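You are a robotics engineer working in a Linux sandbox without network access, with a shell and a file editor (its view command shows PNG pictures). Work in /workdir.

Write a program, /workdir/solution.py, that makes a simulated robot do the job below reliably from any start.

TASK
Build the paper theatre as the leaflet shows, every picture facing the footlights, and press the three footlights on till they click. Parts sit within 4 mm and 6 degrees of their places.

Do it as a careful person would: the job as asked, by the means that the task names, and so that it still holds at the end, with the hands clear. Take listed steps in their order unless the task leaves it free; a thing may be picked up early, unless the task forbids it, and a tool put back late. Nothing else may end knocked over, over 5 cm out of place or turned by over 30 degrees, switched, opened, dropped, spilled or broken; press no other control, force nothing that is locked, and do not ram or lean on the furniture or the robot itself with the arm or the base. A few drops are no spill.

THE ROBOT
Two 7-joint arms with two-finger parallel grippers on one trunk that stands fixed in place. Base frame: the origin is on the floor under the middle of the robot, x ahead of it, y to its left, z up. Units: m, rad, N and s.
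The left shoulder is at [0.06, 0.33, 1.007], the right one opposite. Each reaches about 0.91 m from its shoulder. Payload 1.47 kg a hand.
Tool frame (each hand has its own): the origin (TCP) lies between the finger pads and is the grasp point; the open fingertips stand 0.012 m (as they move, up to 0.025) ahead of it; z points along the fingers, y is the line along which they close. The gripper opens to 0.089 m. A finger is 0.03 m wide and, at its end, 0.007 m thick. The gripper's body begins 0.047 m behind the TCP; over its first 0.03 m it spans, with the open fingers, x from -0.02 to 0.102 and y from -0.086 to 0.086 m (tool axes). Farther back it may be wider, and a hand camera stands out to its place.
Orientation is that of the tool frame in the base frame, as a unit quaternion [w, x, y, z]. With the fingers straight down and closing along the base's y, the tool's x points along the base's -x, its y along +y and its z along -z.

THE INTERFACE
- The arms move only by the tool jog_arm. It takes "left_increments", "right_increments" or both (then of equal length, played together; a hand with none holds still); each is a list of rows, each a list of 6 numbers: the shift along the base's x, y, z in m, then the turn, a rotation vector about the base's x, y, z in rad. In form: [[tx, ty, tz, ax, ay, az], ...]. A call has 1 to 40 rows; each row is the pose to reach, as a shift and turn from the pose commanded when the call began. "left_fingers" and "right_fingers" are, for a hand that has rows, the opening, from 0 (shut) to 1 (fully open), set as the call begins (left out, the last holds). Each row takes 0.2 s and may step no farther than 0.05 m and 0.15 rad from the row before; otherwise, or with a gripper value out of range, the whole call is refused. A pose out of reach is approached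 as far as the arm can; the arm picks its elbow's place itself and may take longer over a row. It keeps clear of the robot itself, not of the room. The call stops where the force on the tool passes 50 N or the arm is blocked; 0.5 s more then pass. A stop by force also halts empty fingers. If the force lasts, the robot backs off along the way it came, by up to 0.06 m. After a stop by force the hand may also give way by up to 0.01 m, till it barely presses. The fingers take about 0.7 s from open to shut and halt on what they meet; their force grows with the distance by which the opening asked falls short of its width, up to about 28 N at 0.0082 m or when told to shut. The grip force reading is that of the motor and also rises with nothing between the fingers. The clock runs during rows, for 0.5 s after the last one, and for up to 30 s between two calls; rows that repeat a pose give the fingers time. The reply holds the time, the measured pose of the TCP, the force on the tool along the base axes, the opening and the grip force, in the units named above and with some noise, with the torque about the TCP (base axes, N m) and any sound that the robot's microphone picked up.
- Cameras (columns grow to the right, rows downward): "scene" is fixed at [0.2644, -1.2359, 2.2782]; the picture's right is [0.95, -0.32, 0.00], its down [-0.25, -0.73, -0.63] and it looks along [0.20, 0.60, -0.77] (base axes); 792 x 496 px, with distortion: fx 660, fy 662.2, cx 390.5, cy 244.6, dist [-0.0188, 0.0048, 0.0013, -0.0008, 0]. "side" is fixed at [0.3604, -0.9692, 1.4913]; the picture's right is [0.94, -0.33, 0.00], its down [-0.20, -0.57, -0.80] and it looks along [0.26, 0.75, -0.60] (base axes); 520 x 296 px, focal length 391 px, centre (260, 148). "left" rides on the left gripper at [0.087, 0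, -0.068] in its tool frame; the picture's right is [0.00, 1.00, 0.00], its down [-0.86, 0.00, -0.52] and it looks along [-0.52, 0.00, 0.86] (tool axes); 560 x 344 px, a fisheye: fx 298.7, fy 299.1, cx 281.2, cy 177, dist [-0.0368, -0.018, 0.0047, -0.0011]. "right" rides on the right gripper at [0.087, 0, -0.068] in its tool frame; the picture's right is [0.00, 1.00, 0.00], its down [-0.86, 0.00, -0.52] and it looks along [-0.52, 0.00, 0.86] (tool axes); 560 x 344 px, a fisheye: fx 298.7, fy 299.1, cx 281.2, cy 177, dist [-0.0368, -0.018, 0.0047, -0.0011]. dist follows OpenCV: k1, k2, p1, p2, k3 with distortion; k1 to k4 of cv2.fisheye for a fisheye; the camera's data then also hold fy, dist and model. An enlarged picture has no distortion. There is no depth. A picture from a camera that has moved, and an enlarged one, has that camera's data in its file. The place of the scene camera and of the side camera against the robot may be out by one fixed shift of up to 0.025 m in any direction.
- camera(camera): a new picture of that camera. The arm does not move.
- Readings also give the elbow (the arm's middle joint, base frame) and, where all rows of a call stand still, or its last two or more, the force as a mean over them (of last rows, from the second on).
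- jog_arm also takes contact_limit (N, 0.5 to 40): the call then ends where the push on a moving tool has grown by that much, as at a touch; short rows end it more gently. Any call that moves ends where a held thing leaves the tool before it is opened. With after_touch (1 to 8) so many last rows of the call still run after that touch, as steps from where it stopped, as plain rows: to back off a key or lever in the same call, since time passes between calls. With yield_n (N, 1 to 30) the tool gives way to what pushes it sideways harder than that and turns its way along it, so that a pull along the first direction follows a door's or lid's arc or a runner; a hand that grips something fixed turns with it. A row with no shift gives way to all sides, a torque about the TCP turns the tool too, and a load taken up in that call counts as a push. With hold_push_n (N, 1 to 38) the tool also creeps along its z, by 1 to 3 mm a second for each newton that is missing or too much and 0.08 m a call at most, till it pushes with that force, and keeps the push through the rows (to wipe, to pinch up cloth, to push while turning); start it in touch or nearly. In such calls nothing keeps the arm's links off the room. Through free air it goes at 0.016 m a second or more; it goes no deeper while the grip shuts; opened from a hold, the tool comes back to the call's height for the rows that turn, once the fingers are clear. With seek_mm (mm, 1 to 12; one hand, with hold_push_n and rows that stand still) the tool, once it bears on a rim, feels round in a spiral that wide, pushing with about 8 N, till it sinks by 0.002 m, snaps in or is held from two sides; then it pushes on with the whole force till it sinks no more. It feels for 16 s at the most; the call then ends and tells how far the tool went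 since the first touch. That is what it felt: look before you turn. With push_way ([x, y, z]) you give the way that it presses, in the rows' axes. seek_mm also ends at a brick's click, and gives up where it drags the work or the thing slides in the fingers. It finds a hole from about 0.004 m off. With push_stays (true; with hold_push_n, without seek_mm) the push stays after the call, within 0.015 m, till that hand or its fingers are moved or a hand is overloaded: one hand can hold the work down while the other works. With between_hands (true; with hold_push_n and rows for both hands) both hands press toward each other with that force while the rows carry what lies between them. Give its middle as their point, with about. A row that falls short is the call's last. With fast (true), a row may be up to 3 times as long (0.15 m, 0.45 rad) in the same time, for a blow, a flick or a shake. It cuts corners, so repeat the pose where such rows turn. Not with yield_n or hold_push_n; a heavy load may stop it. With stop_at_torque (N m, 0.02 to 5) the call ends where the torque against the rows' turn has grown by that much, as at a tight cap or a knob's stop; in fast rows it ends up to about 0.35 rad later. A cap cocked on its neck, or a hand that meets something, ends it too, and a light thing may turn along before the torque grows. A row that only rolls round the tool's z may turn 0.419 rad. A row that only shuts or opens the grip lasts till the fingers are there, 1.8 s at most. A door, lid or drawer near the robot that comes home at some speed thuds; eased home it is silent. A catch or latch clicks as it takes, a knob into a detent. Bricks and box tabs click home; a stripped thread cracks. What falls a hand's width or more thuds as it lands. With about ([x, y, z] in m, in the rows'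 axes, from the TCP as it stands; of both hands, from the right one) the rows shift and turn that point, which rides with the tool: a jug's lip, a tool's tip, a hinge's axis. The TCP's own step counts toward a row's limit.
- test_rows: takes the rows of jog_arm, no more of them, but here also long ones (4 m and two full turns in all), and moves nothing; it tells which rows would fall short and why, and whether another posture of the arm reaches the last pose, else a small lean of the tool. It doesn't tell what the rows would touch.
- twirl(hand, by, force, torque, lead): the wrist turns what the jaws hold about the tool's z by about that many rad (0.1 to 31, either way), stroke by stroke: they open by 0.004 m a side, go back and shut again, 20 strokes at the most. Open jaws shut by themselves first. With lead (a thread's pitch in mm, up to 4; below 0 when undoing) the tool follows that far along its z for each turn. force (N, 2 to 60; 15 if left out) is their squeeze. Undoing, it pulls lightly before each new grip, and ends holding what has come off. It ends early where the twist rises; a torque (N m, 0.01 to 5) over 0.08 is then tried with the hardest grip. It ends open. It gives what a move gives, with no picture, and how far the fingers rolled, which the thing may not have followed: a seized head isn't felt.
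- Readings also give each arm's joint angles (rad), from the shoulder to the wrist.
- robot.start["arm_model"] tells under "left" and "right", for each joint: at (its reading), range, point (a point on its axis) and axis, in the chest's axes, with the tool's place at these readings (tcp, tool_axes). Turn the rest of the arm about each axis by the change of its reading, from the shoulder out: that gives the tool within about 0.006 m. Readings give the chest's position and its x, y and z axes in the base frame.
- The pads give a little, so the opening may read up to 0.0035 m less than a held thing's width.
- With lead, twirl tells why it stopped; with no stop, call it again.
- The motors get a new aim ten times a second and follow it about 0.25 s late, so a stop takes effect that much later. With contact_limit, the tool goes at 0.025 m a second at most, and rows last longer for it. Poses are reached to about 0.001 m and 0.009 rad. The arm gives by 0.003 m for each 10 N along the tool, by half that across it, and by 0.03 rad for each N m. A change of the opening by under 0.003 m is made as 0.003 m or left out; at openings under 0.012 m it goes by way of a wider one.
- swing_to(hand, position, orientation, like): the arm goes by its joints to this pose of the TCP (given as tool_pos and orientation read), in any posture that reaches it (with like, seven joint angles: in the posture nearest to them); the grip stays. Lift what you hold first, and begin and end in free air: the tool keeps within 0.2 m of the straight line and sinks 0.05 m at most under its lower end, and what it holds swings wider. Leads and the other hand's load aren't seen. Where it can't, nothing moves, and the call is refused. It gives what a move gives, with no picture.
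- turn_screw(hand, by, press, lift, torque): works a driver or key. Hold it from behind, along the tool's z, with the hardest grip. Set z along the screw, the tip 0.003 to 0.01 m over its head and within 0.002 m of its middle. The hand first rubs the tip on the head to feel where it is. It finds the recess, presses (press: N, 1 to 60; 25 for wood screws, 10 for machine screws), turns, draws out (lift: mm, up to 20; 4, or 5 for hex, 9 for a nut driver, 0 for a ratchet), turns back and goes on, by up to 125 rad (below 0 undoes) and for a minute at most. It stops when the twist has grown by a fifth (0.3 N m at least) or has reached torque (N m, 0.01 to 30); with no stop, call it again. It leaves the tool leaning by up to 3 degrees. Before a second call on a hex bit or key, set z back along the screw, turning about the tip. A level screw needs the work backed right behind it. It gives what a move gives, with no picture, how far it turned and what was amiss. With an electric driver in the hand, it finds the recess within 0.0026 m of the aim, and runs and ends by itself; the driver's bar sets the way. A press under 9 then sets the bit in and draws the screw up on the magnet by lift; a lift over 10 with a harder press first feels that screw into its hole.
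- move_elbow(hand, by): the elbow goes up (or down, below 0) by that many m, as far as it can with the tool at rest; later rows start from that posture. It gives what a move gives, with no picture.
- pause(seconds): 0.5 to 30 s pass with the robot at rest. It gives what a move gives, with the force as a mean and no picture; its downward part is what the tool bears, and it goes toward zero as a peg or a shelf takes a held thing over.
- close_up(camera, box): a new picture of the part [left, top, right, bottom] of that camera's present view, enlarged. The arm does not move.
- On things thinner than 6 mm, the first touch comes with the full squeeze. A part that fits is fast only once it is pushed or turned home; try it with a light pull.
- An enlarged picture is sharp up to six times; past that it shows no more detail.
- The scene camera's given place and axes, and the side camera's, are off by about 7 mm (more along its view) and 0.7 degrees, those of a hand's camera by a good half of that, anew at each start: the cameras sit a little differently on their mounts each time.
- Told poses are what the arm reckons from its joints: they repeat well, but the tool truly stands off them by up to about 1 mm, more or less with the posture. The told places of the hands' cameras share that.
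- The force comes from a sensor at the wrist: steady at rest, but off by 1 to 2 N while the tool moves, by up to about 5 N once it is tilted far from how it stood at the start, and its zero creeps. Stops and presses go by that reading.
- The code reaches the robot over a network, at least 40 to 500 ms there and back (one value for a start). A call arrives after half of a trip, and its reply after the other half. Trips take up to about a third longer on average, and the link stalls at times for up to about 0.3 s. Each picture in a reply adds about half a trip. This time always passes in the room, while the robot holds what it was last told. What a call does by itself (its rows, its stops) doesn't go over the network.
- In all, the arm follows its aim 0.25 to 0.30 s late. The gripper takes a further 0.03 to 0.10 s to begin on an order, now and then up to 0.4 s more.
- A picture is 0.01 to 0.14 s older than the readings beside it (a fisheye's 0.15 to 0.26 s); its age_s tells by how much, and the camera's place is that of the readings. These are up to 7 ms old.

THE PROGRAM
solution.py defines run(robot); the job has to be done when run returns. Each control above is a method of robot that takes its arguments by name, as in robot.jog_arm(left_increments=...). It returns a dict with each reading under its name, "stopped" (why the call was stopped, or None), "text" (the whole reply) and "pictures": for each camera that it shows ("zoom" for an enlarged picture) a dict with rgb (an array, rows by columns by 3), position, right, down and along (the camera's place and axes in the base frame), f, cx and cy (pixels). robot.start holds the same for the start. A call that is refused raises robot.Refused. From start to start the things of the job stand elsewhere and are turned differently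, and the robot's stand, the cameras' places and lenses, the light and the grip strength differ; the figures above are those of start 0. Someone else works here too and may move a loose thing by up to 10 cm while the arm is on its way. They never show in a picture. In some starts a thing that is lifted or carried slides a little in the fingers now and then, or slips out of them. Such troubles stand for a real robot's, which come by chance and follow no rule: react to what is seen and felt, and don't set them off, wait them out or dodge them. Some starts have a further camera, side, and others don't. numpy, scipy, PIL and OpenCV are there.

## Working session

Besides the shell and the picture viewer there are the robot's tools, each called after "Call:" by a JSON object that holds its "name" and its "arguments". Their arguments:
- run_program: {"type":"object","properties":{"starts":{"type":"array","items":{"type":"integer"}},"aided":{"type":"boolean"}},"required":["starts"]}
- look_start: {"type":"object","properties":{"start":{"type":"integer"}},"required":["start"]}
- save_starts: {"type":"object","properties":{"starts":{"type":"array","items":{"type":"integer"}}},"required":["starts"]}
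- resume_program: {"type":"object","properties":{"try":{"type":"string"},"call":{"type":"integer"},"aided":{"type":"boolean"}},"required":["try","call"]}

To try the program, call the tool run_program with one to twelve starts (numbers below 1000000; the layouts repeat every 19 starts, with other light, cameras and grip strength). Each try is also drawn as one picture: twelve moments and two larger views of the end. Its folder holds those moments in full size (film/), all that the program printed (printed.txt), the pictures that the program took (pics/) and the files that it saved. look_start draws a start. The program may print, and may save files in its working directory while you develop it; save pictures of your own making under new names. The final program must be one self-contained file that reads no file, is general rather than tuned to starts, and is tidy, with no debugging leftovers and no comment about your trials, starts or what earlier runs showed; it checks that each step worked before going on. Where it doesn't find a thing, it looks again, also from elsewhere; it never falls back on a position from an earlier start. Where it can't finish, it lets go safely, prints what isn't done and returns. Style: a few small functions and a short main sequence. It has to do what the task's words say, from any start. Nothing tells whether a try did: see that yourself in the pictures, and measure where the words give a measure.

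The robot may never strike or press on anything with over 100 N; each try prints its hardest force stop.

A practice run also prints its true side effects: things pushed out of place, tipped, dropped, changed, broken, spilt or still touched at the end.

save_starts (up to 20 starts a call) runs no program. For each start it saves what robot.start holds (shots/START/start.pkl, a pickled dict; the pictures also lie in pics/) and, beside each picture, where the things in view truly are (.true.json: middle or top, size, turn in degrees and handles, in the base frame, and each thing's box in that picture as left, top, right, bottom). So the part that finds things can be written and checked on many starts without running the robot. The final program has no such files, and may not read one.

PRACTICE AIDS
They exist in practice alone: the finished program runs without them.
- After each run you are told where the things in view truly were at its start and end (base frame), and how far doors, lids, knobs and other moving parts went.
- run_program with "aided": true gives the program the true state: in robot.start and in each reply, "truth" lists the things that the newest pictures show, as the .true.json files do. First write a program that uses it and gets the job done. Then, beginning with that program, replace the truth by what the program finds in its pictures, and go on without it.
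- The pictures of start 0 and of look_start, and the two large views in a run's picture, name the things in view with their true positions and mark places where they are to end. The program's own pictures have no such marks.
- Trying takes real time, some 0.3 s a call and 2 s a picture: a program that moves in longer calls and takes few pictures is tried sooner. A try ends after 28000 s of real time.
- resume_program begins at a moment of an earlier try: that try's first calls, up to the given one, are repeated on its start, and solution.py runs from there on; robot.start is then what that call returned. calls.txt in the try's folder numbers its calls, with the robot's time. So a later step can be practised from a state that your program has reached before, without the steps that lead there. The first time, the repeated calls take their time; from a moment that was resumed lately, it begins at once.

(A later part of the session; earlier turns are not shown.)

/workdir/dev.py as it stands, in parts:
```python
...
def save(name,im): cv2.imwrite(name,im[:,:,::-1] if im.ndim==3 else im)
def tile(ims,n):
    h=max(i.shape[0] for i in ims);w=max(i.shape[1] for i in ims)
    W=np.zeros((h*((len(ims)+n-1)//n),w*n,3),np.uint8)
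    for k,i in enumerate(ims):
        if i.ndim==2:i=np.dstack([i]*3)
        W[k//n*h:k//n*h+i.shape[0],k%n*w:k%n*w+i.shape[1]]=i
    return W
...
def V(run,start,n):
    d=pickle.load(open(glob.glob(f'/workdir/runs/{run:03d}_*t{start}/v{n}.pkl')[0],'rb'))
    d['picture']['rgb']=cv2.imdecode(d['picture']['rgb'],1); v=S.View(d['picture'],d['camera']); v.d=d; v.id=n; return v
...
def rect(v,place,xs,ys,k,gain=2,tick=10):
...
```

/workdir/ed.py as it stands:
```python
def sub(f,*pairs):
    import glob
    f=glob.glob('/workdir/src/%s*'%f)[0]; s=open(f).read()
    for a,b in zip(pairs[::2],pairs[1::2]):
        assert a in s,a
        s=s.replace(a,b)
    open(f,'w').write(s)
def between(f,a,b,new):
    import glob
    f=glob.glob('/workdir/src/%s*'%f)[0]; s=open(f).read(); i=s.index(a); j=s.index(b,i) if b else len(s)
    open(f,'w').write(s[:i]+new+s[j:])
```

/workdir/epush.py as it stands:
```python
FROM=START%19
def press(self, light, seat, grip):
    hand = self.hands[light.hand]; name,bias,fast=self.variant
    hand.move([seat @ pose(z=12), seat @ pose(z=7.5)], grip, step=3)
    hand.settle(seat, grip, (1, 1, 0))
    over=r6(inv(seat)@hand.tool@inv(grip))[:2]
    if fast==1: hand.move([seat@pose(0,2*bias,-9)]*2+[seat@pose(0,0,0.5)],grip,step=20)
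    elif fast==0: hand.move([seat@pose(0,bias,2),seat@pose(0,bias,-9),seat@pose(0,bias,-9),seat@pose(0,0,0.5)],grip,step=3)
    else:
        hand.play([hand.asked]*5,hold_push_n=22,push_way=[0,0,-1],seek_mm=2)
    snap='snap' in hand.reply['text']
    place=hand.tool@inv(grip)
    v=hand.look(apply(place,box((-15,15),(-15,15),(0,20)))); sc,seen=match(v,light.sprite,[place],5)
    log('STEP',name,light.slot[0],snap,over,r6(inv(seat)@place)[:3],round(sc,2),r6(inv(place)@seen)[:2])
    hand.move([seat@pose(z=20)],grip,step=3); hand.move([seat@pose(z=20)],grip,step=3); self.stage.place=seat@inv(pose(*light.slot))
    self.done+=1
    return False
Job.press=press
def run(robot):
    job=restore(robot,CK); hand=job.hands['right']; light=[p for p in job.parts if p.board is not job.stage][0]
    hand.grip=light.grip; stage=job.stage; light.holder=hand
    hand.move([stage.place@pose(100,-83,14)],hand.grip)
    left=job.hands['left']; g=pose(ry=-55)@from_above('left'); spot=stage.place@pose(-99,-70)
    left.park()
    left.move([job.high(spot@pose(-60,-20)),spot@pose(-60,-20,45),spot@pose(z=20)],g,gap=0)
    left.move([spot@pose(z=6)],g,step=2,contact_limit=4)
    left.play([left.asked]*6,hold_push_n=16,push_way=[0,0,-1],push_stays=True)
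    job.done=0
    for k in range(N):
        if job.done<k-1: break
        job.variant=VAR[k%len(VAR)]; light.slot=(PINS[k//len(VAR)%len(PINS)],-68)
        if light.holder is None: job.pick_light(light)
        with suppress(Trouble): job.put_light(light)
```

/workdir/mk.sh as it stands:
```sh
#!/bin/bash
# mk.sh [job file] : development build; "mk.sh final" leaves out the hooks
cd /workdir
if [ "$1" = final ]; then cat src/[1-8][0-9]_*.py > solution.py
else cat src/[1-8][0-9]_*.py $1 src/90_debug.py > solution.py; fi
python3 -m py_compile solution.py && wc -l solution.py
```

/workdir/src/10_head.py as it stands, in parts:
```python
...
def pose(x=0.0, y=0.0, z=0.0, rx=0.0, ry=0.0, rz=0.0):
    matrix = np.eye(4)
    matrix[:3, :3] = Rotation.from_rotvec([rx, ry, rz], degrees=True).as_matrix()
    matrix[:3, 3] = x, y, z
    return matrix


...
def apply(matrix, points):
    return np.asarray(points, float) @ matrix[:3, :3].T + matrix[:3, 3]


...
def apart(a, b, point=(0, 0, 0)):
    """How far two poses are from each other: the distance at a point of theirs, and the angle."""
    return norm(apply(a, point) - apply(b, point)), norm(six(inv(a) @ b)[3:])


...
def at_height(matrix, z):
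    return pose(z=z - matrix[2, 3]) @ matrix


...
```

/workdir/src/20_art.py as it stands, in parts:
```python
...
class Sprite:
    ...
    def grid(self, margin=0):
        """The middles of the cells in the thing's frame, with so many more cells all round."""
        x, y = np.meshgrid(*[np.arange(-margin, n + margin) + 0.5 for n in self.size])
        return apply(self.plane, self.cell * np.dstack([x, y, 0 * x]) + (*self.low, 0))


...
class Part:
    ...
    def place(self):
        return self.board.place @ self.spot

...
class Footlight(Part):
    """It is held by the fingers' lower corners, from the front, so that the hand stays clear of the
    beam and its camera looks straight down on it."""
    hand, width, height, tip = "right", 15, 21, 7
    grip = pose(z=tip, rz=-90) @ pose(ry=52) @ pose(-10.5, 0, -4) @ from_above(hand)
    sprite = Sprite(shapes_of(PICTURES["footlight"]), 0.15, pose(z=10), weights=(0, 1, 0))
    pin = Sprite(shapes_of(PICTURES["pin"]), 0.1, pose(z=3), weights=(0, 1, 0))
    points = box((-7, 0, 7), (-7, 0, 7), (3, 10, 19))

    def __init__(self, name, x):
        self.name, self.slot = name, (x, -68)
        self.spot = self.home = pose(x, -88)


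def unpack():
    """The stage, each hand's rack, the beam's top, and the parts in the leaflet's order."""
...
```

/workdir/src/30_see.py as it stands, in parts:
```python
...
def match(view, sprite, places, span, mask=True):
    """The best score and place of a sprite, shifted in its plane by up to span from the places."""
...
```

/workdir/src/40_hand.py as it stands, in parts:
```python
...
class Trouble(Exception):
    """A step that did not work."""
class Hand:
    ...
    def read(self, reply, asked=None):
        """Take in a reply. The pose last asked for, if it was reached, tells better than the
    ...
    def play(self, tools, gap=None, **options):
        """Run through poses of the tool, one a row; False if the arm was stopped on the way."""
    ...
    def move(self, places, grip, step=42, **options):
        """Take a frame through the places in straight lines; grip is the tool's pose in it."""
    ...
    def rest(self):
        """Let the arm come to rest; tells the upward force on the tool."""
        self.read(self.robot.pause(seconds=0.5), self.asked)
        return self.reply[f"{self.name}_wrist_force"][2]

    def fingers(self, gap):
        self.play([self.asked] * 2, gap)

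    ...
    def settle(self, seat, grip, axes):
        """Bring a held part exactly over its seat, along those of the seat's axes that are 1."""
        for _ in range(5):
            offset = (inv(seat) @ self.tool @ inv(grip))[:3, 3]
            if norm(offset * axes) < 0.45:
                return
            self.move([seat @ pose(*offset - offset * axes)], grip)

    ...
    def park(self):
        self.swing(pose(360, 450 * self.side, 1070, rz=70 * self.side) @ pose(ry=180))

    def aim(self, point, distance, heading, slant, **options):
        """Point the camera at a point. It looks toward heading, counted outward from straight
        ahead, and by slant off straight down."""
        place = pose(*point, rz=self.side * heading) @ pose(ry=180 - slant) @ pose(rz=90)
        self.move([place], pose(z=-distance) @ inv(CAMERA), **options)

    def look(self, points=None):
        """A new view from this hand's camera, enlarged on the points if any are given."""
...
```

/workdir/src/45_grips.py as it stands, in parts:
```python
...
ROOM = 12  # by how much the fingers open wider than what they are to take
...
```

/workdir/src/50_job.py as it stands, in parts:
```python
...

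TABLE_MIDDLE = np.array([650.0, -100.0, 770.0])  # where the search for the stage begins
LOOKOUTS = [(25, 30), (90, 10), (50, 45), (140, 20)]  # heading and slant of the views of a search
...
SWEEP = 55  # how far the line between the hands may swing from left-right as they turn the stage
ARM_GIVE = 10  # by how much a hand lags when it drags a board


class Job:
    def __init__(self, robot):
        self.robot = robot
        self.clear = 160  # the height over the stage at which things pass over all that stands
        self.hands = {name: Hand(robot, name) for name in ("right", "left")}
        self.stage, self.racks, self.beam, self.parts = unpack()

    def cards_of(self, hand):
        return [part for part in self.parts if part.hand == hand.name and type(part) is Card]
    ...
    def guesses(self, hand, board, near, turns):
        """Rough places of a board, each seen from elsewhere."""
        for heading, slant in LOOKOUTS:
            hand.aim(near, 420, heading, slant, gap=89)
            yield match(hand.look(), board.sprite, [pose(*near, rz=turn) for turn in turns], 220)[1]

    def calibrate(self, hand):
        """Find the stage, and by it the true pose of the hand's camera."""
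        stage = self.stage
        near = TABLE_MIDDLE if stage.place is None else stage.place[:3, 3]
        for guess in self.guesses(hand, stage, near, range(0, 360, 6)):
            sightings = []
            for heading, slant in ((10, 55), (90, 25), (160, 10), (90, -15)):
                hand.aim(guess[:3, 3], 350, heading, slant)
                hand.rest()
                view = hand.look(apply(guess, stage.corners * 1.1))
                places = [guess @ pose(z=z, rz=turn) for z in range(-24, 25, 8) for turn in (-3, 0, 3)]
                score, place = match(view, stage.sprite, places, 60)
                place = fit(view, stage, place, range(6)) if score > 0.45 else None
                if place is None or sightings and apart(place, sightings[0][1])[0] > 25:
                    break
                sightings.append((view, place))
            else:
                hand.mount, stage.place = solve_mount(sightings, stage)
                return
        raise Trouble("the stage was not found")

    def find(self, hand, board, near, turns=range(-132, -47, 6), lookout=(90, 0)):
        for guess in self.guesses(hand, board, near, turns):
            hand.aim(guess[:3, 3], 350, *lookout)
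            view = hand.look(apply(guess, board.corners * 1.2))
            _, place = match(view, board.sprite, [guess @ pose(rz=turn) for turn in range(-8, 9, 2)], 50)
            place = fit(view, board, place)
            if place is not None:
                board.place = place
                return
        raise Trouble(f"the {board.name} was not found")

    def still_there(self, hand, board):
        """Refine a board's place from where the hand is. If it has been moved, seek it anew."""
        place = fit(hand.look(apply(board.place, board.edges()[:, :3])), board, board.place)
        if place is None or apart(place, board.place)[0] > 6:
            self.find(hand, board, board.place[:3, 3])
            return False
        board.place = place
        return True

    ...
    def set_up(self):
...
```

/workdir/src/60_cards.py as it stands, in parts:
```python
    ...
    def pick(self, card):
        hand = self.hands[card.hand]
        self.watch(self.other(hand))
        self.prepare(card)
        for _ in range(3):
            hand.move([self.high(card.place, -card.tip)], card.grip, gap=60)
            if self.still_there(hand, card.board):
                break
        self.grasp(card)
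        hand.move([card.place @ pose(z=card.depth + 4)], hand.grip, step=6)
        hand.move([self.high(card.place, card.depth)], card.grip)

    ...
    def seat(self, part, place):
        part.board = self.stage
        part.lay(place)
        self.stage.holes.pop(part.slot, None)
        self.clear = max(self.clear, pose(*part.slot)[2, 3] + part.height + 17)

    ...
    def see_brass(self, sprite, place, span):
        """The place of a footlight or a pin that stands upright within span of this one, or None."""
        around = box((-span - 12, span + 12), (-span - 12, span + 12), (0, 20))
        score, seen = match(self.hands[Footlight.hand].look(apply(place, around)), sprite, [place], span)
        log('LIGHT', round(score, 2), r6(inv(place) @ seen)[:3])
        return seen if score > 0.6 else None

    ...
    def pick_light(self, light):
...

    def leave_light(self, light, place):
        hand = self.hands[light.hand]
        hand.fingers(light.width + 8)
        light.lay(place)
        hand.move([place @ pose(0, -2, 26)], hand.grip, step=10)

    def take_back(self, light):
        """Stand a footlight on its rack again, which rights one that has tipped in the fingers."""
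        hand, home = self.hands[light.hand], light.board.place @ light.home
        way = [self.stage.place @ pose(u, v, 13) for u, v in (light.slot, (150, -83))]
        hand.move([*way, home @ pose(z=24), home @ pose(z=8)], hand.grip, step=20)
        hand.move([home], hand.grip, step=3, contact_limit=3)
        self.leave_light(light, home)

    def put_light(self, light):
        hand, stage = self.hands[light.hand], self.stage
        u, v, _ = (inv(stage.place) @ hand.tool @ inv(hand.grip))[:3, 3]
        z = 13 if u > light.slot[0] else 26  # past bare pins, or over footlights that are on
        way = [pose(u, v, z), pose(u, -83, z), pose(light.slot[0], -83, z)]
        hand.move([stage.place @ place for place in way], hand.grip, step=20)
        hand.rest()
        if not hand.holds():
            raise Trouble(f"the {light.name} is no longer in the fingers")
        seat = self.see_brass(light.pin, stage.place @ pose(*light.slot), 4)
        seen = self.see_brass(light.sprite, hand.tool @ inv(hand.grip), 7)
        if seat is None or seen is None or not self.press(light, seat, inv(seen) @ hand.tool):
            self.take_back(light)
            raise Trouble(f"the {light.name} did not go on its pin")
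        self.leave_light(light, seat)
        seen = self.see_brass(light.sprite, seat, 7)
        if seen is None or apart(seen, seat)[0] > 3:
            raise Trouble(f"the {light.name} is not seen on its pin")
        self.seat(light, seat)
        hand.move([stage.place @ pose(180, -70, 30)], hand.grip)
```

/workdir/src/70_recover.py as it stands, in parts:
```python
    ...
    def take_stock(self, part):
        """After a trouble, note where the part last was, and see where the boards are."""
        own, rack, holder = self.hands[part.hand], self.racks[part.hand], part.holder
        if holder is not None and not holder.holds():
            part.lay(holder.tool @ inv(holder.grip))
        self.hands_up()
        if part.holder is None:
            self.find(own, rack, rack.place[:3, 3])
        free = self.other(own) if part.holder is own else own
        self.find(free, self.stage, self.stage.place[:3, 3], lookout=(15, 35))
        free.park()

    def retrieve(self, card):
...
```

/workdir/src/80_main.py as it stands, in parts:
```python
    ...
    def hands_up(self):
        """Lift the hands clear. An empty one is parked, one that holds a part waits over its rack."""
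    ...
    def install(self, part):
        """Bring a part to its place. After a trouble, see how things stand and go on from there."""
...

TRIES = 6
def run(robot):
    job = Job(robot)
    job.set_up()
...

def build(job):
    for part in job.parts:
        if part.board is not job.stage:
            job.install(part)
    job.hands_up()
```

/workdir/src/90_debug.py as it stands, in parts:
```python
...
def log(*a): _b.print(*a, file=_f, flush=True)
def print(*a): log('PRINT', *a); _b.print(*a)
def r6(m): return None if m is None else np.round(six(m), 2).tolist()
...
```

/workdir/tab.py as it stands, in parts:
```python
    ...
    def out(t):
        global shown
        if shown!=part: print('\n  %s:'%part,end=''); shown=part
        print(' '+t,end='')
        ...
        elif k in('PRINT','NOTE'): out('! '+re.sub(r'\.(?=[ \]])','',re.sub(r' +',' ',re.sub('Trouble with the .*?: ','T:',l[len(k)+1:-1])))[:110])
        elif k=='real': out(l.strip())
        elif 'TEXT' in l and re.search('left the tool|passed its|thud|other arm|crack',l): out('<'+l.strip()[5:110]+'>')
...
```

Call:
{"name": "resume_program", "arguments": {"try": "029_start24", "call": 416}}

```text
start 24: the program ran to its end; ended at 1654 s after 485 calls; force stops 0; side effects: theatre stage is still touched; picture: runs/043_start24/film.png
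truly, at the start (base frame, m): theatre stage middle [0.652, -0.066, 0.758], turned -6.0 degrees; night sky backdrop middle [0.768, 0.185, 0.814], turned -90.0 degrees; pine cut-out middle [0.71, 0.26, 0.81], turned -90.0 degrees; pine cut-out middle [0.77, -0.445, 0.81], turned -90.0 degrees; cottage cut-out middle [0.645, -0.295, 0.782], turned -90.0 degrees; left oak cut-out middle [0.772, -0.377, 0.809], turned -90.0 degrees; right oak cut-out middle [0.708, 0.113, 0.809], turned -90.0 degrees; deer cut-out middle [0.645, 0.186, 0.785], turned -90.0 degrees; fern cut-out middle [0.645, 0.26, 0.77], turned -90.0 degrees; fern cut-out middle [0.645, -0.435, 0.77], turned -90.0 degrees; fox cut-out middle [0.645, 0.11, 0.774], turned -90.0 degrees; toadstool cut-out middle [0.645, -0.365, 0.769], turned -90.0 degrees; hare cut-out middle [0.59, 0.26, 0.773], turned -90.0 degrees; left curtain pillar middle [0.708, 0.183, 0.819], turned -90.0 degrees; right curtain pillar middle [0.772, -0.292, 0.819], turned -90.0 degrees; star crest middle [0.59, 0.155, 0.768], turned -90.0 degrees
truly, at the end (base frame, m): theatre stage middle [0.586, -0.091, 0.758], turned -87.0 degrees; night sky backdrop middle [0.656, -0.088, 0.825], turned -87.0 degrees; pine cut-out middle [0.625, -0.03, 0.821], turned -88.0 degrees; pine cut-out middle [0.631, -0.149, 0.821], turned -87.0 degrees; cottage cut-out middle [0.627, -0.084, 0.793], turned -87.0 degrees; left oak cut-out middle [0.598, -0.021, 0.82], turned -87.0 degrees; right oak cut-out middle [0.605, -0.16, 0.82], turned -87.0 degrees; deer cut-out middle [0.603, -0.116, 0.796], turned -87.0 degrees; fern cut-out middle [0.573, -0.032, 0.781], turned -87.0 degrees; fern cut-out middle [0.578, -0.152, 0.781], turned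 -88.0 degrees; fox cut-out middle [0.575, -0.078, 0.785], turned -88.0 degrees; toadstool cut-out middle [0.548, -0.055, 0.78], turned -87.0 degrees; hare cut-out middle [0.551, -0.123, 0.784], turned -87.0 degrees; left curtain pillar middle [0.546, -0.007, 0.83], turned -87.0 degrees; right curtain pillar middle [0.554, -0.18, 0.83], turned -87.0 degrees; star crest middle [0.55, -0.093, 0.923], turned -88.0 degrees
```

```bash
cd /workdir; grep STEP runs/043_start24/log.txt | sort -s -k2,2 | tr -d ',' | cut -c6-; tail -1 runs/043_start24/log.txt | cut -c1-200; grep TEXT runs/043_start24/log.txt | cut -c1-330 | sort | uniq -c | sort -rn | head -8
```

```text
A -55 False [-0.0 0.22] [-0.31 0.86 0.78] 0.76 [0.45 -0.15]
A 0 False [-0.19 0.36] [0.13 2.24 0.48] 0.67 [0.15 1.2]
A -55 False [0.06 0.27] [0.05 1.69 0.86] 0.74 [0.15 0.6]
A 0 True [0.07 0.14] [0.13 0.36 -0.36] 0.71 [-0.15 -0.15]
A -55 False [0.09 -0.06] [0.11 1.79 0.76] 0.69 [0.15 0.75]
A 0 False [-0.17 -0.19] [-0.09 1.88 0.69] 0.7 [0.15 1.05]
B -55 False [-0.28 0.64] [0.0 0.55 -0.34] 0.81 [0.0 0.0]
B 0 True [0.04 0.32] [0.21 1.06 -0.36] 0.69 [0.0 0.45]
B -55 False [0.12 -0.1] [0.18 1.25 0.86] 0.74 [0.15 0.3]
B 0 False [-0.08 -0.03] [0.06 1.11 0.88] 0.68 [0.0 0.45]
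B -55 False [0.34 -0.17] [0.13 1.09 0.56] 0.76 [0.0 0.45]
B 0 False [-0.18 0.27] [0.16 1.01 -0.72] 0.73 [0.15 0.6]
C -55 False [-0.03 0.14] [0.34 2.84 1.66] 0.52 [0.45 3.6]
C 0 False [-0.01 0.25] [0.2 2.49 1.66] 0.53 [0.15 3.0]
C -55 False [0.39 -0.04] [0.27 2.14 2.34] 0.57 [0.0 2.55]
C 0 False [0.06 0.19] [-0.05 2.29 0.6] 0.58 [0.15 2.1]
C -55 False [0.26 0.11] [-0.13 2.45 2.33] 0.55 [0.3 2.4]
C 0 False [0.15 0.42] [0.5 1.73 0.98] 0.62 [-0.0 1.95]
S -55 False [0.67 -0.25] [0.07 0.14 -0.12] 0.84 [0.15 -0.0]
S 0 True [0.05 0.06] [-0.0 1.09 -0.45] 0.68 [0.0 0.45]
S -55 False [0.39 -0.1] [-0.15 1.55 -0.86] 0.73 [0.3 -0.3]
S 0 True [0.37 -0.19] [0.21 0.84 -1.0] 0.68 [0.15 0.15]
S -55 True [-0.11 0.41] [-0.21 0.7 -0.69] 0.79 [-0.15 -0.0]
S 0 True [-0.08 0.39] [-0.01 0.71 -1.18] 0.76 [0.15 0.3]
real 3004 cpu 12
      6      TEXT heard: pop
      2      TEXT heard: snap
      1      TEXT the right tool went since the first touch: [-0.001, 0.0, -0.0065] | heard: snap | stopped in row 5 (right hand): it sank and bears again, or is held from two sides; the commanded pose is now the measured one
      1      TEXT the right tool went since the first touch: [-0.0007, -0.0001, -0.0062] | heard: snap | stopped in row 5 (right hand): it sank and bears again, or is held from two sides; the commanded pose is now the measured one
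      1      TEXT the right tool went since the first touch: [-0.0003, 0.0, -0.0061] | stopped in row 5 (right hand): it sank and bears again, or is held from two sides; the commanded pose is now the measured one
      1      TEXT the right tool went since the first touch: [-0.0003, -0.0001, -0.0059] | heard: snap | stopped in row 5 (right hand): it sank and bears again, or is held from two sides; the commanded pose is now the measured one
      1      TEXT the right tool went since the first touch: [-0.0002, 0.0001, -0.0062] | heard: snap | stopped in row 5 (right hand): it sank and bears again, or is held from two sides; the commanded pose is now the measured one
      1      TEXT the right tool went since the first touch: [-0.0001, 0.0002, -0.0052]
```

```bash
cd /workdir; grep -h "view" runs/029_start24/log.txt | grep "sort_cards"; python3 - <<E
from dev import *
from sol import *
ims=[]
for s in (24,26,20):
    n=[int(l.split()[2]) for l in open(f'runs/029_start{s}/log.txt') if 'view' in l and ' r sort_cards' in l][0]
    l=[l for l in open(f'runs/029_start{s}/log.txt') if 'fit' in l and 'pale rack' in l][0]
    import re
    a,b=[eval(x) for x in re.findall(r'\[.*?\]',l)]
    R=pose(*a)@pose(*b); v=V(29,s,n)
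    c=apply(R,(0,-88,0)); d=c-v.camera[:3,3]; print(np.degrees(np.arctan2(-d[2],np.hypot(*d[:2]))))
    P=pose(*c,rz=np.degrees(np.arctan2(d[1],d[0]))-90)@pose(rx=90)
    ims.append(rect(v,P,(-14,14),(-12,30),10,gain=1.2,tick=5))
save('v/a.png',tile(ims,3))
E
```

```text
  #22 view 8 r sort_cards (560, 560)
  #43 view 16 l sort_cards (560, 560)
52.890070583968615
53.66692389242324
53.133221582490506
```

View /workdir/v/a.png

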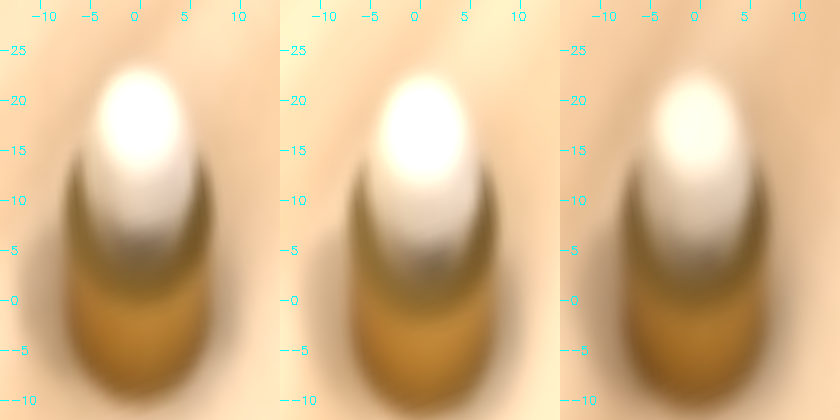

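```bash
cd /workdir; grep -h "match.*see_brass" runs/040_start24/log.txt | tail -8 | cut -c1-140; python3 - <<E
from dev import *
from sol import *
import re
ims=[]
L=[l for l in open('runs/040_start24/log.txt') if 'match' in l and 'see_brass' in l][-8:]
for i,l in enumerate(L):
    n=int(l.split()[1][1:]); P=pose(*eval(re.findall(r'\[.*?\]',l)[0])); v=V(40,24,n); pin=i%4==1
    print(n,np.round(apply(inv(P),v.camera[:3,3]),1))
    r=rect(v,P@pose(z=3 if pin else 10),(-10,10),(-10,10),15,gain=1.3,tick=5)
    for a in np.radians(np.arange(0,360,10)):
        R=15*(1.9 if pin else 7.5); cv2.circle(r,(int(150+R*np.cos(a)),int(150+R*np.sin(a))),0,(0,255,255),-1)
    ims.append(r)
save('v/a.png',tile(ims,4))
E
```

```text
   match v25 see_brass/pick_light 0.93 [579.88, -365.75, 759.46, -0.0, -0.0, -90.23] off [-0.0, -1.95, 0.0, 0.0, 0.0, 0.0]
   match v26 see_brass/put_light 0.88 [515.52, -95.84, 770.1, 0.0, 0.0, -87.22] off [1.3, -1.1, 0.0, 0.0, 0.0, 0.0]
   match v27 see_brass/put_light 0.87 [501.8, -95.34, 783.37, 0.06, -0.09, -87.06] off [0.45, 0.15, 0.0, -0.0, 0.0, 0.0]
   match v28 see_brass/put_light 0.81 [516.42, -95.94, 770.1, 0.0, 0.0, -87.22] off [0.15, 0.9, 0.0, 0.0, 0.0, 0.0]
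   match v29 see_brass/pick_light 0.94 [580.85, -421.05, 759.46, -0.0, -0.0, -90.23] off [0.3, -0.75, 0.0, 0.0, 0.0, 0.0]
   match v30 see_brass/put_light 0.89 [518.57, -150.55, 770.1, 0.0, 0.0, -87.22] off [1.1, -0.7, 0.0, 0.0, 0.0, 0.0]
   match v31 see_brass/put_light 0.89 [504.55, -150.06, 783.27, -0.02, -0.11, -87.21] off [0.0, -0.15, -0.0, 0.0, 0.0, 0.0]
   match v32 see_brass/put_light 0.84 [519.03, -150.68, 770.1, 0.0, 0.0, -87.22] off [0.15, 0.45, 0.0, 0.0, 0.0, 0.0]
25 [ -1.   -1.7 181.7]
26 [ -3.6 -18.8 150.4]
27 [ -2.4  -4.9 137.1]
28 [ -1.6  -6.9 164.2]
29 [ -1.2  -3.1 182.7]
30 [ -2.8 -19.1 150.2]
31 [ -1.5  -5.  137. ]
32 [ -0.9  -7.5 162.8]
```

View /workdir/v/a.png

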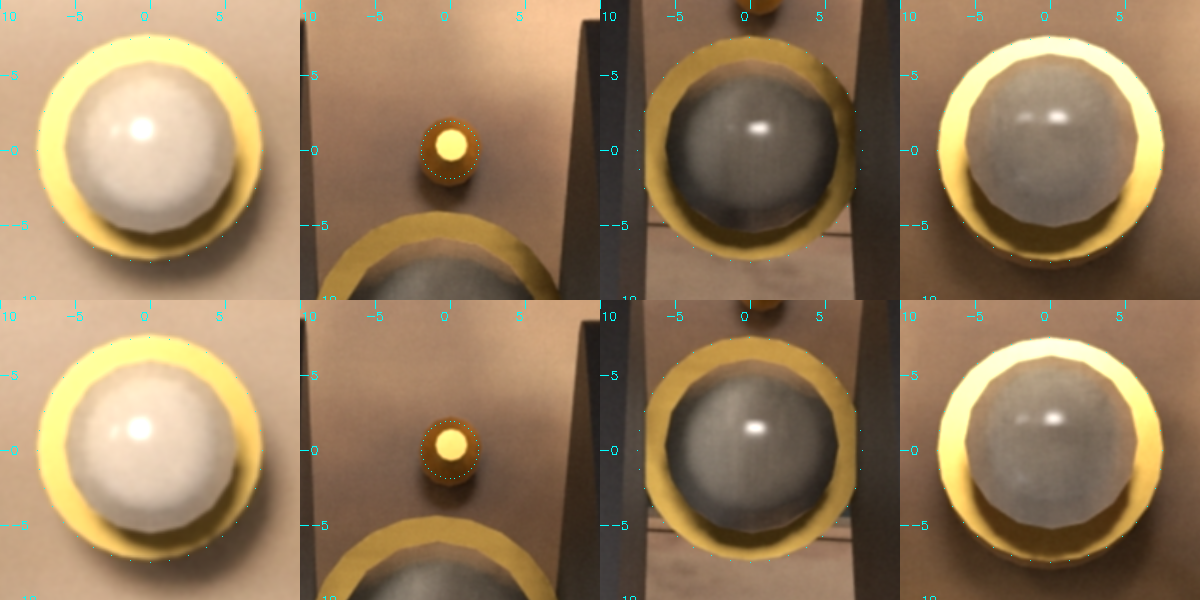

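```bash
cd /workdir; python3 - <<'E'
s=open('epush.py').read()
a=s.index("    if fast==1:"); b=s.index("    snap=")
s=s[:a]+'''    if fast==0: hand.move([seat@pose(0,0,5.5),seat@pose(0,14*bias,-8.5),seat@pose(0,14*bias,-8.5),seat@pose(0,0,0.5)],grip,step=3)
    else:
        hand.play([hand.asked]*5,hold_push_n=22,push_way=[0,0,-1],seek_mm=2)
'''+s[b:]
s=s.replace("name,bias,fast=self.variant","name,bias,fast,_=self.variant; pin=seat\n    if fast: seat=seat@pose(y=bias)")
s=s.replace("r6(inv(seat)@place)[:3],round(sc,2),r6(inv(place)@seen)[:2])","r6(inv(pin)@place)[:3],round(sc,2),'ring',r6(inv(pin)@seen)[:2],round(hand.gap,1),v.id)")
s=s.replace("    job.done=0\n","    job.done=0; light.slot=(100,-83); job.take_back(light)\n")
s=s.replace("        if light.holder is None: job.pick_light(light)\n        with suppress(Trouble): job.put_light(light)","""        light.tip=job.variant[3]; light.grip=pose(z=light.tip-7)@Footlight.grip; light.width=11.5 if light.tip>13 else 15
        try:
            if light.holder is None: job.pick_light(light)
            job.put_light(light)
        except Trouble as t: log('T',t)""")
s=s.replace("job.done<k-1","job.done<k/2-2")
open('epush.py','w').write(s)
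E
cat > e.py <<'E'
START=24; CK='029_start24/ck405'; N=16; PINS=[-55,0]
VAR=[('E',-0.15,0,16.3),('F',-0.3,2,16.3),('G',-0.28,0,8.5),('H',-0.7,2,8.5)]
E
cat epush.py >> e.py; ./mk.sh e.py
```

```text
1591 solution.py
```

Call:
{"name": "resume_program", "arguments": {"try": "029_start24", "call": 416}}

```text
start 24: the program ran to its end; ended at 805 s after 28 calls; force stops 0; side effects: theatre stage is still touched; picture: runs/044_start24/film.png
truly, at the start (base frame, m): theatre stage middle [0.652, -0.066, 0.758], turned -6.0 degrees; night sky backdrop middle [0.768, 0.185, 0.814], turned -90.0 degrees; pine cut-out middle [0.71, 0.26, 0.81], turned -90.0 degrees; pine cut-out middle [0.77, -0.445, 0.81], turned -90.0 degrees; cottage cut-out middle [0.645, -0.295, 0.782], turned -90.0 degrees; left oak cut-out middle [0.772, -0.377, 0.809], turned -90.0 degrees; right oak cut-out middle [0.708, 0.113, 0.809], turned -90.0 degrees; deer cut-out middle [0.645, 0.186, 0.785], turned -90.0 degrees; fern cut-out middle [0.645, 0.26, 0.77], turned -90.0 degrees; fern cut-out middle [0.645, -0.435, 0.77], turned -90.0 degrees; fox cut-out middle [0.645, 0.11, 0.774], turned -90.0 degrees; toadstool cut-out middle [0.645, -0.365, 0.769], turned -90.0 degrees; hare cut-out middle [0.59, 0.26, 0.773], turned -90.0 degrees; left curtain pillar middle [0.708, 0.183, 0.819], turned -90.0 degrees; right curtain pillar middle [0.772, -0.292, 0.819], turned -90.0 degrees; star crest middle [0.59, 0.155, 0.768], turned -90.0 degrees
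truly, at the end (base frame, m): theatre stage middle [0.586, -0.091, 0.758], turned -87.0 degrees; night sky backdrop middle [0.656, -0.087, 0.825], turned -87.0 degrees; pine cut-out middle [0.625, -0.029, 0.821], turned -87.0 degrees; pine cut-out middle [0.63, -0.149, 0.821], turned -87.0 degrees; cottage cut-out middle [0.627, -0.084, 0.793], turned -87.0 degrees; left oak cut-out middle [0.598, -0.02, 0.82], turned -87.0 degrees; right oak cut-out middle [0.605, -0.16, 0.82], turned -87.0 degrees; deer cut-out middle [0.603, -0.115, 0.796], turned -87.0 degrees; fern cut-out middle [0.573, -0.031, 0.781], turned -87.0 degrees; fern cut-out middle [0.578, -0.152, 0.781], turned -88.0 degrees; fox cut-out middle [0.575, -0.077, 0.785], turned -88.0 degrees; toadstool cut-out middle [0.548, -0.055, 0.78], turned -87.0 degrees; hare cut-out middle [0.551, -0.123, 0.784], turned -87.0 degrees; left curtain pillar middle [0.545, -0.006, 0.83], turned -87.0 degrees; right curtain pillar middle [0.554, -0.179, 0.83], turned -87.0 degrees; star crest middle [0.549, -0.092, 0.923], turned -88.0 degrees
```

```bash
cd /workdir; R=runs/044_start24; grep STEP $R/log.txt | sort -s -k2,2 | tr -d ',' | cut -c6-; tail -1 $R/log.txt | cut -c1-200; grep "^T " $R/log.txt | sort | uniq -c; grep "shut/grasp" $R/log.txt | sed 's/.*gap/gap/; s/ q .*//' | tr '\n' ' '
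```

```text
real 164 cpu 1
      1 T stopped in row 18 (right hand): the held thing left the tool; the commanded pose is now the measured one
      4 T the left footlight is no longer in the fingers
gap 11.2 24.4 
```

```bash
cd /workdir; R=runs/044_start24; sed 's/ q \[.*\]//' $R/log.txt | grep -v "view \|match" | sed -n '8,18p' | cut -c1-200; ls $R/film | tail -3; python3 - <<E
import cv2,glob
f=sorted(glob.glob('$R/film/*'))[-1]; im=cv2.imread('$R/film.png'); print(im.shape); h=im.shape[0]; cv2.imwrite('v/a.png',cv2.resize(im[int(h*0.58):],None,fx=0.8,fy=0.8))
E
```

```text
  #414 t770.2 r leave_light/take_back n5 at [570.3, -310.5, 813.4] e [-0.3, -0.3, -0.0, 0.3, 0.3, 0.1] F [0.3, 1.3, -1.0] gap 23.1 0.1 
  #415 t771.3 r pick_light n2 at [572.4, -310.0, 841.7] e [-0.2, 0.2, -0.0, 0.3, 0.2, 0.1] F [0.3, 1.5, -1.1] gap 60.1 0.0 
LIGHT 0.94 [0.3, -0.15, 0.0]
  #417 t773.1 r fingers/grasp/pick_light n2 at [572.1, -309.8, 841.8] e [-0.4, 0.3, 0.1, -0.3, 0.1, 0.1] F [0.3, 1.4, -1.3] gap 30.0 0.1 
  #418 t774.1 r grasp/pick_light n2 at [572.7, -310.2, 816.8] e [0.2, 0.3, -0.6, -0.2, 0.2, 0.1] F [0.2, 1.4, -1.0] gap 30.0 0.2 
  #419 t775.8 r grasp/pick_light n2 at [572.4, -310.5, 796.7] e [-0.1, 0.0, -0.0, -0.2, 0.2, 0.1] F [0.2, 1.3, -1.1] gap 30.0 0.1 
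GRIP left footlight [0.12, -0.18, -0.05, -0.2, -0.21, 0.08]
  #420 t777.3 r fingers/shut/grasp/pick_light n2 at [572.0, -310.6, 797.1] e [-0.4, -0.1, 0.4, 0.4, 0.1, 0.1] F [0.2, 1.4, -1.0] gap 11.2 24.4 
  #421 t783.8 r put_light n25 at [490.3, -41.8, 821.2] e [0.6, -0.7, 0.5, -0.1, -0.2, 0.1] F [0.2, 1.4, -1.0] gap 11.2 24.5 
LIGHT 0.92 [0.3, 0.1, 0.0]
LIGHT 0.52 [0.75, -0.15, 0.0]
09_805s.png
10_805s.png
11_805s.png
(1000, 1280, 3)
```

View /workdir/v/a.png

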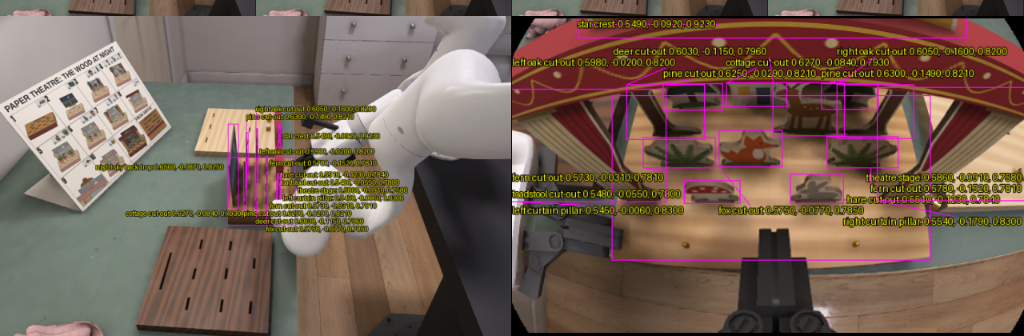

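```bash
cd /workdir; python3 - <<'E'
from ed import *
sub('60','way = [pose(u, v, z), pose(u, -83, z), pose(light.slot[0], -83, z)]','way = [pose(u, v, z), pose(u, -68, z), pose(*light.slot, z), pose(light.slot[0], -81.5, z)]',
 '(150, -83)','(150, -68)',
 '''        score, seen = match(self.hands[Footlight.hand].look(apply(place, around)), sprite, [place], span)
''','''        hand = self.hands[Footlight.hand]
        between_fingers = np.abs(sprite.grid()[..., 0]) < hand.gap / 2
        score, seen = match(hand.look(apply(place, around)), sprite, [place], span, between_fingers)
''')
s=open('epush.py').read()
s=s.replace("job.variant=VAR[k%len(VAR)]; light.slot=(PINS[k//len(VAR)%len(PINS)],-68)","job.variant=VAR[k//3]; light.slot=(PINS[k%2],-68)").replace("-83","-68")
open('epush.py','w').write(s)
E
cat > e.py <<'E'
START=24; CK='029_start24/ck405'; N=12; PINS=[-55,0]
VAR=[('G',-0.28,0,8.5),('H',-0.7,2,8.5),('E',-0.15,0,16),('F',-0.3,2,16)]
E
cat epush.py >> e.py; ./mk.sh e.py
```

```text
1593 solution.py
```

Call:
{"name": "resume_program", "arguments": {"try": "029_start24", "call": 416}}

```text
start 24: the program ran to its end; ended at 1058 s after 157 calls; force stops 0; side effects: theatre stage is still touched; picture: runs/045_start24/film.png
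truly, at the start (base frame, m): theatre stage middle [0.652, -0.066, 0.758], turned -6.0 degrees; night sky backdrop middle [0.768, 0.185, 0.814], turned -90.0 degrees; pine cut-out middle [0.71, 0.26, 0.81], turned -90.0 degrees; pine cut-out middle [0.77, -0.445, 0.81], turned -90.0 degrees; cottage cut-out middle [0.645, -0.295, 0.782], turned -90.0 degrees; left oak cut-out middle [0.772, -0.377, 0.809], turned -90.0 degrees; right oak cut-out middle [0.708, 0.113, 0.809], turned -90.0 degrees; deer cut-out middle [0.645, 0.186, 0.785], turned -90.0 degrees; fern cut-out middle [0.645, 0.26, 0.77], turned -90.0 degrees; fern cut-out middle [0.645, -0.435, 0.77], turned -90.0 degrees; fox cut-out middle [0.645, 0.11, 0.774], turned -90.0 degrees; toadstool cut-out middle [0.645, -0.365, 0.769], turned -90.0 degrees; hare cut-out middle [0.59, 0.26, 0.773], turned -90.0 degrees; left curtain pillar middle [0.708, 0.183, 0.819], turned -90.0 degrees; right curtain pillar middle [0.772, -0.292, 0.819], turned -90.0 degrees; star crest middle [0.59, 0.155, 0.768], turned -90.0 degrees
truly, at the end (base frame, m): theatre stage middle [0.586, -0.091, 0.758], turned -87.0 degrees; night sky backdrop middle [0.657, -0.087, 0.825], turned -87.0 degrees; pine cut-out middle [0.625, -0.029, 0.821], turned -87.0 degrees; pine cut-out middle [0.631, -0.149, 0.821], turned -87.0 degrees; cottage cut-out middle [0.628, -0.084, 0.793], turned -87.0 degrees; left oak cut-out middle [0.599, -0.021, 0.82], turned -87.0 degrees; right oak cut-out middle [0.605, -0.16, 0.82], turned -87.0 degrees; deer cut-out middle [0.603, -0.115, 0.796], turned -87.0 degrees; fern cut-out middle [0.573, -0.031, 0.781], turned -87.0 degrees; fern cut-out middle [0.579, -0.152, 0.781], turned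 -88.0 degrees; fox cut-out middle [0.575, -0.078, 0.785], turned -88.0 degrees; toadstool cut-out middle [0.548, -0.055, 0.78], turned -87.0 degrees; hare cut-out middle [0.551, -0.123, 0.784], turned -87.0 degrees; left curtain pillar middle [0.546, -0.006, 0.83], turned -87.0 degrees; right curtain pillar middle [0.554, -0.18, 0.83], turned -87.0 degrees; star crest middle [0.55, -0.092, 0.923], turned -88.0 degrees
```

```bash
cd /workdir; R=runs/045_start24; grep STEP $R/log.txt | tr -d ',' | cut -c6-; tail -1 $R/log.txt | cut -c1-200; grep "^T " $R/log.txt | sort | uniq -c; grep "shut/grasp" $R/log.txt | sed 's/.*gap/gap/; s/ q .*//' | tr '\n' ' '
```

```text
G -55 True [0.03 -0.04] [0.23 -0.23 -1.68] 0.9 ring [0.23 0.22] 14.9 4
G 0 True [-0.02 -0.09] [-0.07 -0.3 -1.26] 0.88 ring [0.07 0.15] 14.5 8
G -55 True [0.08 0.3] [0.06 -0.38 -1.68] 0.88 ring [0.36 -0.08] 14.5 12
H 0 True [0.04 -0.11] [0.21 -0.35 -2.06] 0.87 ring [0.35 0.26] 14.9 16
H -55 True [-0.16 -0.05] [-0.11 0.35 -2.29] 0.88 ring [0.03 0.05] 14.5 20
H 0 True [-0.39 0.07] [-0.19 0.24 -2.71] 0.88 ring [0.11 0.39] 14.5 24
E -55 True [0.19 0.09] [0.12 0.6 -1.01] 0.54 ring [-0.03 0.3] 11.2 28
real 964 cpu 6
      1 T stopped in row 7 (right hand): the held thing left the tool; the commanded pose is now the measured one
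      7 T the left footlight did not go on its pin
      4 T the left footlight is no longer in the fingers
gap 14.9 24.8 gap 14.5 24.8 gap 14.5 25.0 gap 14.5 24.7 gap 14.5 24.7 gap 14.5 25.1 gap 11.2 24.6 gap 11.2 25.4 
```

```bash
cd /workdir; python3 - <<'E'
from ed import *
sub('60','''        hand = self.hands[Footlight.hand]
        between_fingers = np.abs(sprite.grid()[..., 0]) < hand.gap / 2
        score, seen = match(hand.look(apply(place, around)), sprite, [place], span, between_fingers)
''','''        score, seen = match(self.hands[Footlight.hand].look(apply(place, around)), sprite, [place], span)
''')
sub('20','"right", 15, 21, 7\n','"right", 15, 21, 8.7\n')
between('60','    def press(self','    def leave_light(','''    def press(self, light, seat, grip):
        """Push a footlight onto its pin till it clicks; False if it is still loose. The push slants
        to the front, since the arm gives to the back."""
        hand = self.hands[light.hand]
        hand.move([seat @ pose(z=12), seat @ pose(z=7.5)], grip, step=3)
        hand.settle(seat, grip, (1, 1, 0))
        weight = hand.rest()
        log('OVER', r6(inv(seat) @ hand.tool @ inv(grip))[:3])
        for z in (5.5, 2, 2):
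            deep = pose(0, -0.28 * (z + 8.5), -8.5)
            hand.move([seat @ place for place in (pose(z=z), deep, deep, pose(z=-1))], grip, step=3)
            log('PUSHED', r6(inv(seat) @ hand.tool @ inv(grip))[:3], "snap" in hand.reply["text"])
            if "snap" in hand.reply["text"]:
                return True
            hand.move([seat @ pose(z=2)], grip, step=2)
            log('NOTE pull', hand.rest() - weight)
            if hand.rest() > weight - 2.2:
                return False
            hand.fingers(light.width + 8)  # it sticks half way: take hold higher up
            hand.move([seat @ pose(z=2)], grip)
            hand.fingers(0)
        print(f"The {light.name} is fast on its pin, but no click was heard.")
        return True

''')
sub('50','''    def find(self, hand, board, near, turns=range(-132, -47, 6), lookout=(90, 0)):
        for guess in self.guesses(hand, board, near, turns):
            hand.aim(guess[:3, 3], 350, *lookout)''','''    def find(self, hand, board, near, turns=range(-132, -47, 6)):
        for guess in self.guesses(hand, board, near, turns):
            hand.aim(guess[:3, 3], 350, 90, 0)''',
'def still_there(self, hand, board):','def still_there(self, hand, board, limit=6):','apart(place, board.place)[0] > 6:','apart(place, board.place)[0] > limit:',
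'''        near = TABLE_MIDDLE if stage.place is None else stage.place[:3, 3]
        for guess in self.guesses(hand, stage, near, range(0, 360, 6)):''','''        for guess in self.guesses(hand, stage, stage.place[:3, 3], range(0, 360, 6)):''',
'''self.parts = unpack()
''','''self.parts = unpack()
        self.stage.place = pose(*TABLE_MIDDLE)
''',
'TABLE_MIDDLE = np.array([650.0, -100.0, 770.0])','TABLE_MIDDLE = (650, -100, 770)',
'''ARM_GIVE = 10  # by how much a hand lags when it drags a board
''','''ARM_GIVE = 10  # by how much a hand lags when it drags a board
TRIES = 6  # how often a part is tried before the job is given up
''')
sub('70','''        self.find(free, self.stage, self.stage.place[:3, 3], lookout=(15, 35))
        free.park()
''','''        for _ in range(3):
            free.aim(self.stage.place[:3, 3], 350, 15, 35, gap=89)
            if self.still_there(free, self.stage, 11):
                return free.park()
        raise Trouble("the stage was not found")
''')
between('70','\n\nTRIES = 6',None,'''
    def let_go(self):
        """Set down on its rack whatever is still held, and take the hands clear."""
        self.hands_up()
        for hand in filter(Hand.holds, self.hands.values()):
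            hand.move([at_height(hand.tool, self.stage.place[2, 3])], pose(), contact_limit=3)
            hand.fingers(hand.gap + ROOM)
            self.hands_up()


''')
open('src/80_main.py','w').write('''def build(job):
    for part in job.parts:
        if part.board is not job.stage:
            job.install(part)


def run(robot):
    job = Job(robot)
    try:
        job.set_up()
        build(job)
        print("The theatre is built and its footlights are on.")
    except (Trouble, robot.Refused) as trouble:
        missing = ", ".join(part.name for part in job.parts if part.board is not job.stage)
        print(f"Gave up: {trouble}. Not put in: {missing}.")
    with suppress(Trouble, robot.Refused):
        job.let_go()


''')
s=open('tab.py').read()
s=s.replace("        elif k=='real':","        elif k=='PUSHED': out('P'+l[7:-1].replace(' ',''))\n        elif k=='real':")
open('tab.py','w').write(s)
E
./mk.sh; cp -r src src_v2
```

```text
1561 solution.pyTraceback (most recent call last):
  File "<stdin>", line 58, in <module>
  File "/workdir/ed.py", line 10, in between
    f=glob.glob('/workdir/src/%s*'%f)[0]; s=open(f).read(); i=s.index(a); j=s.index(b,i) if b else len(s)
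                                                              ~~~~~~~^^^
ValueError: substring not found
```

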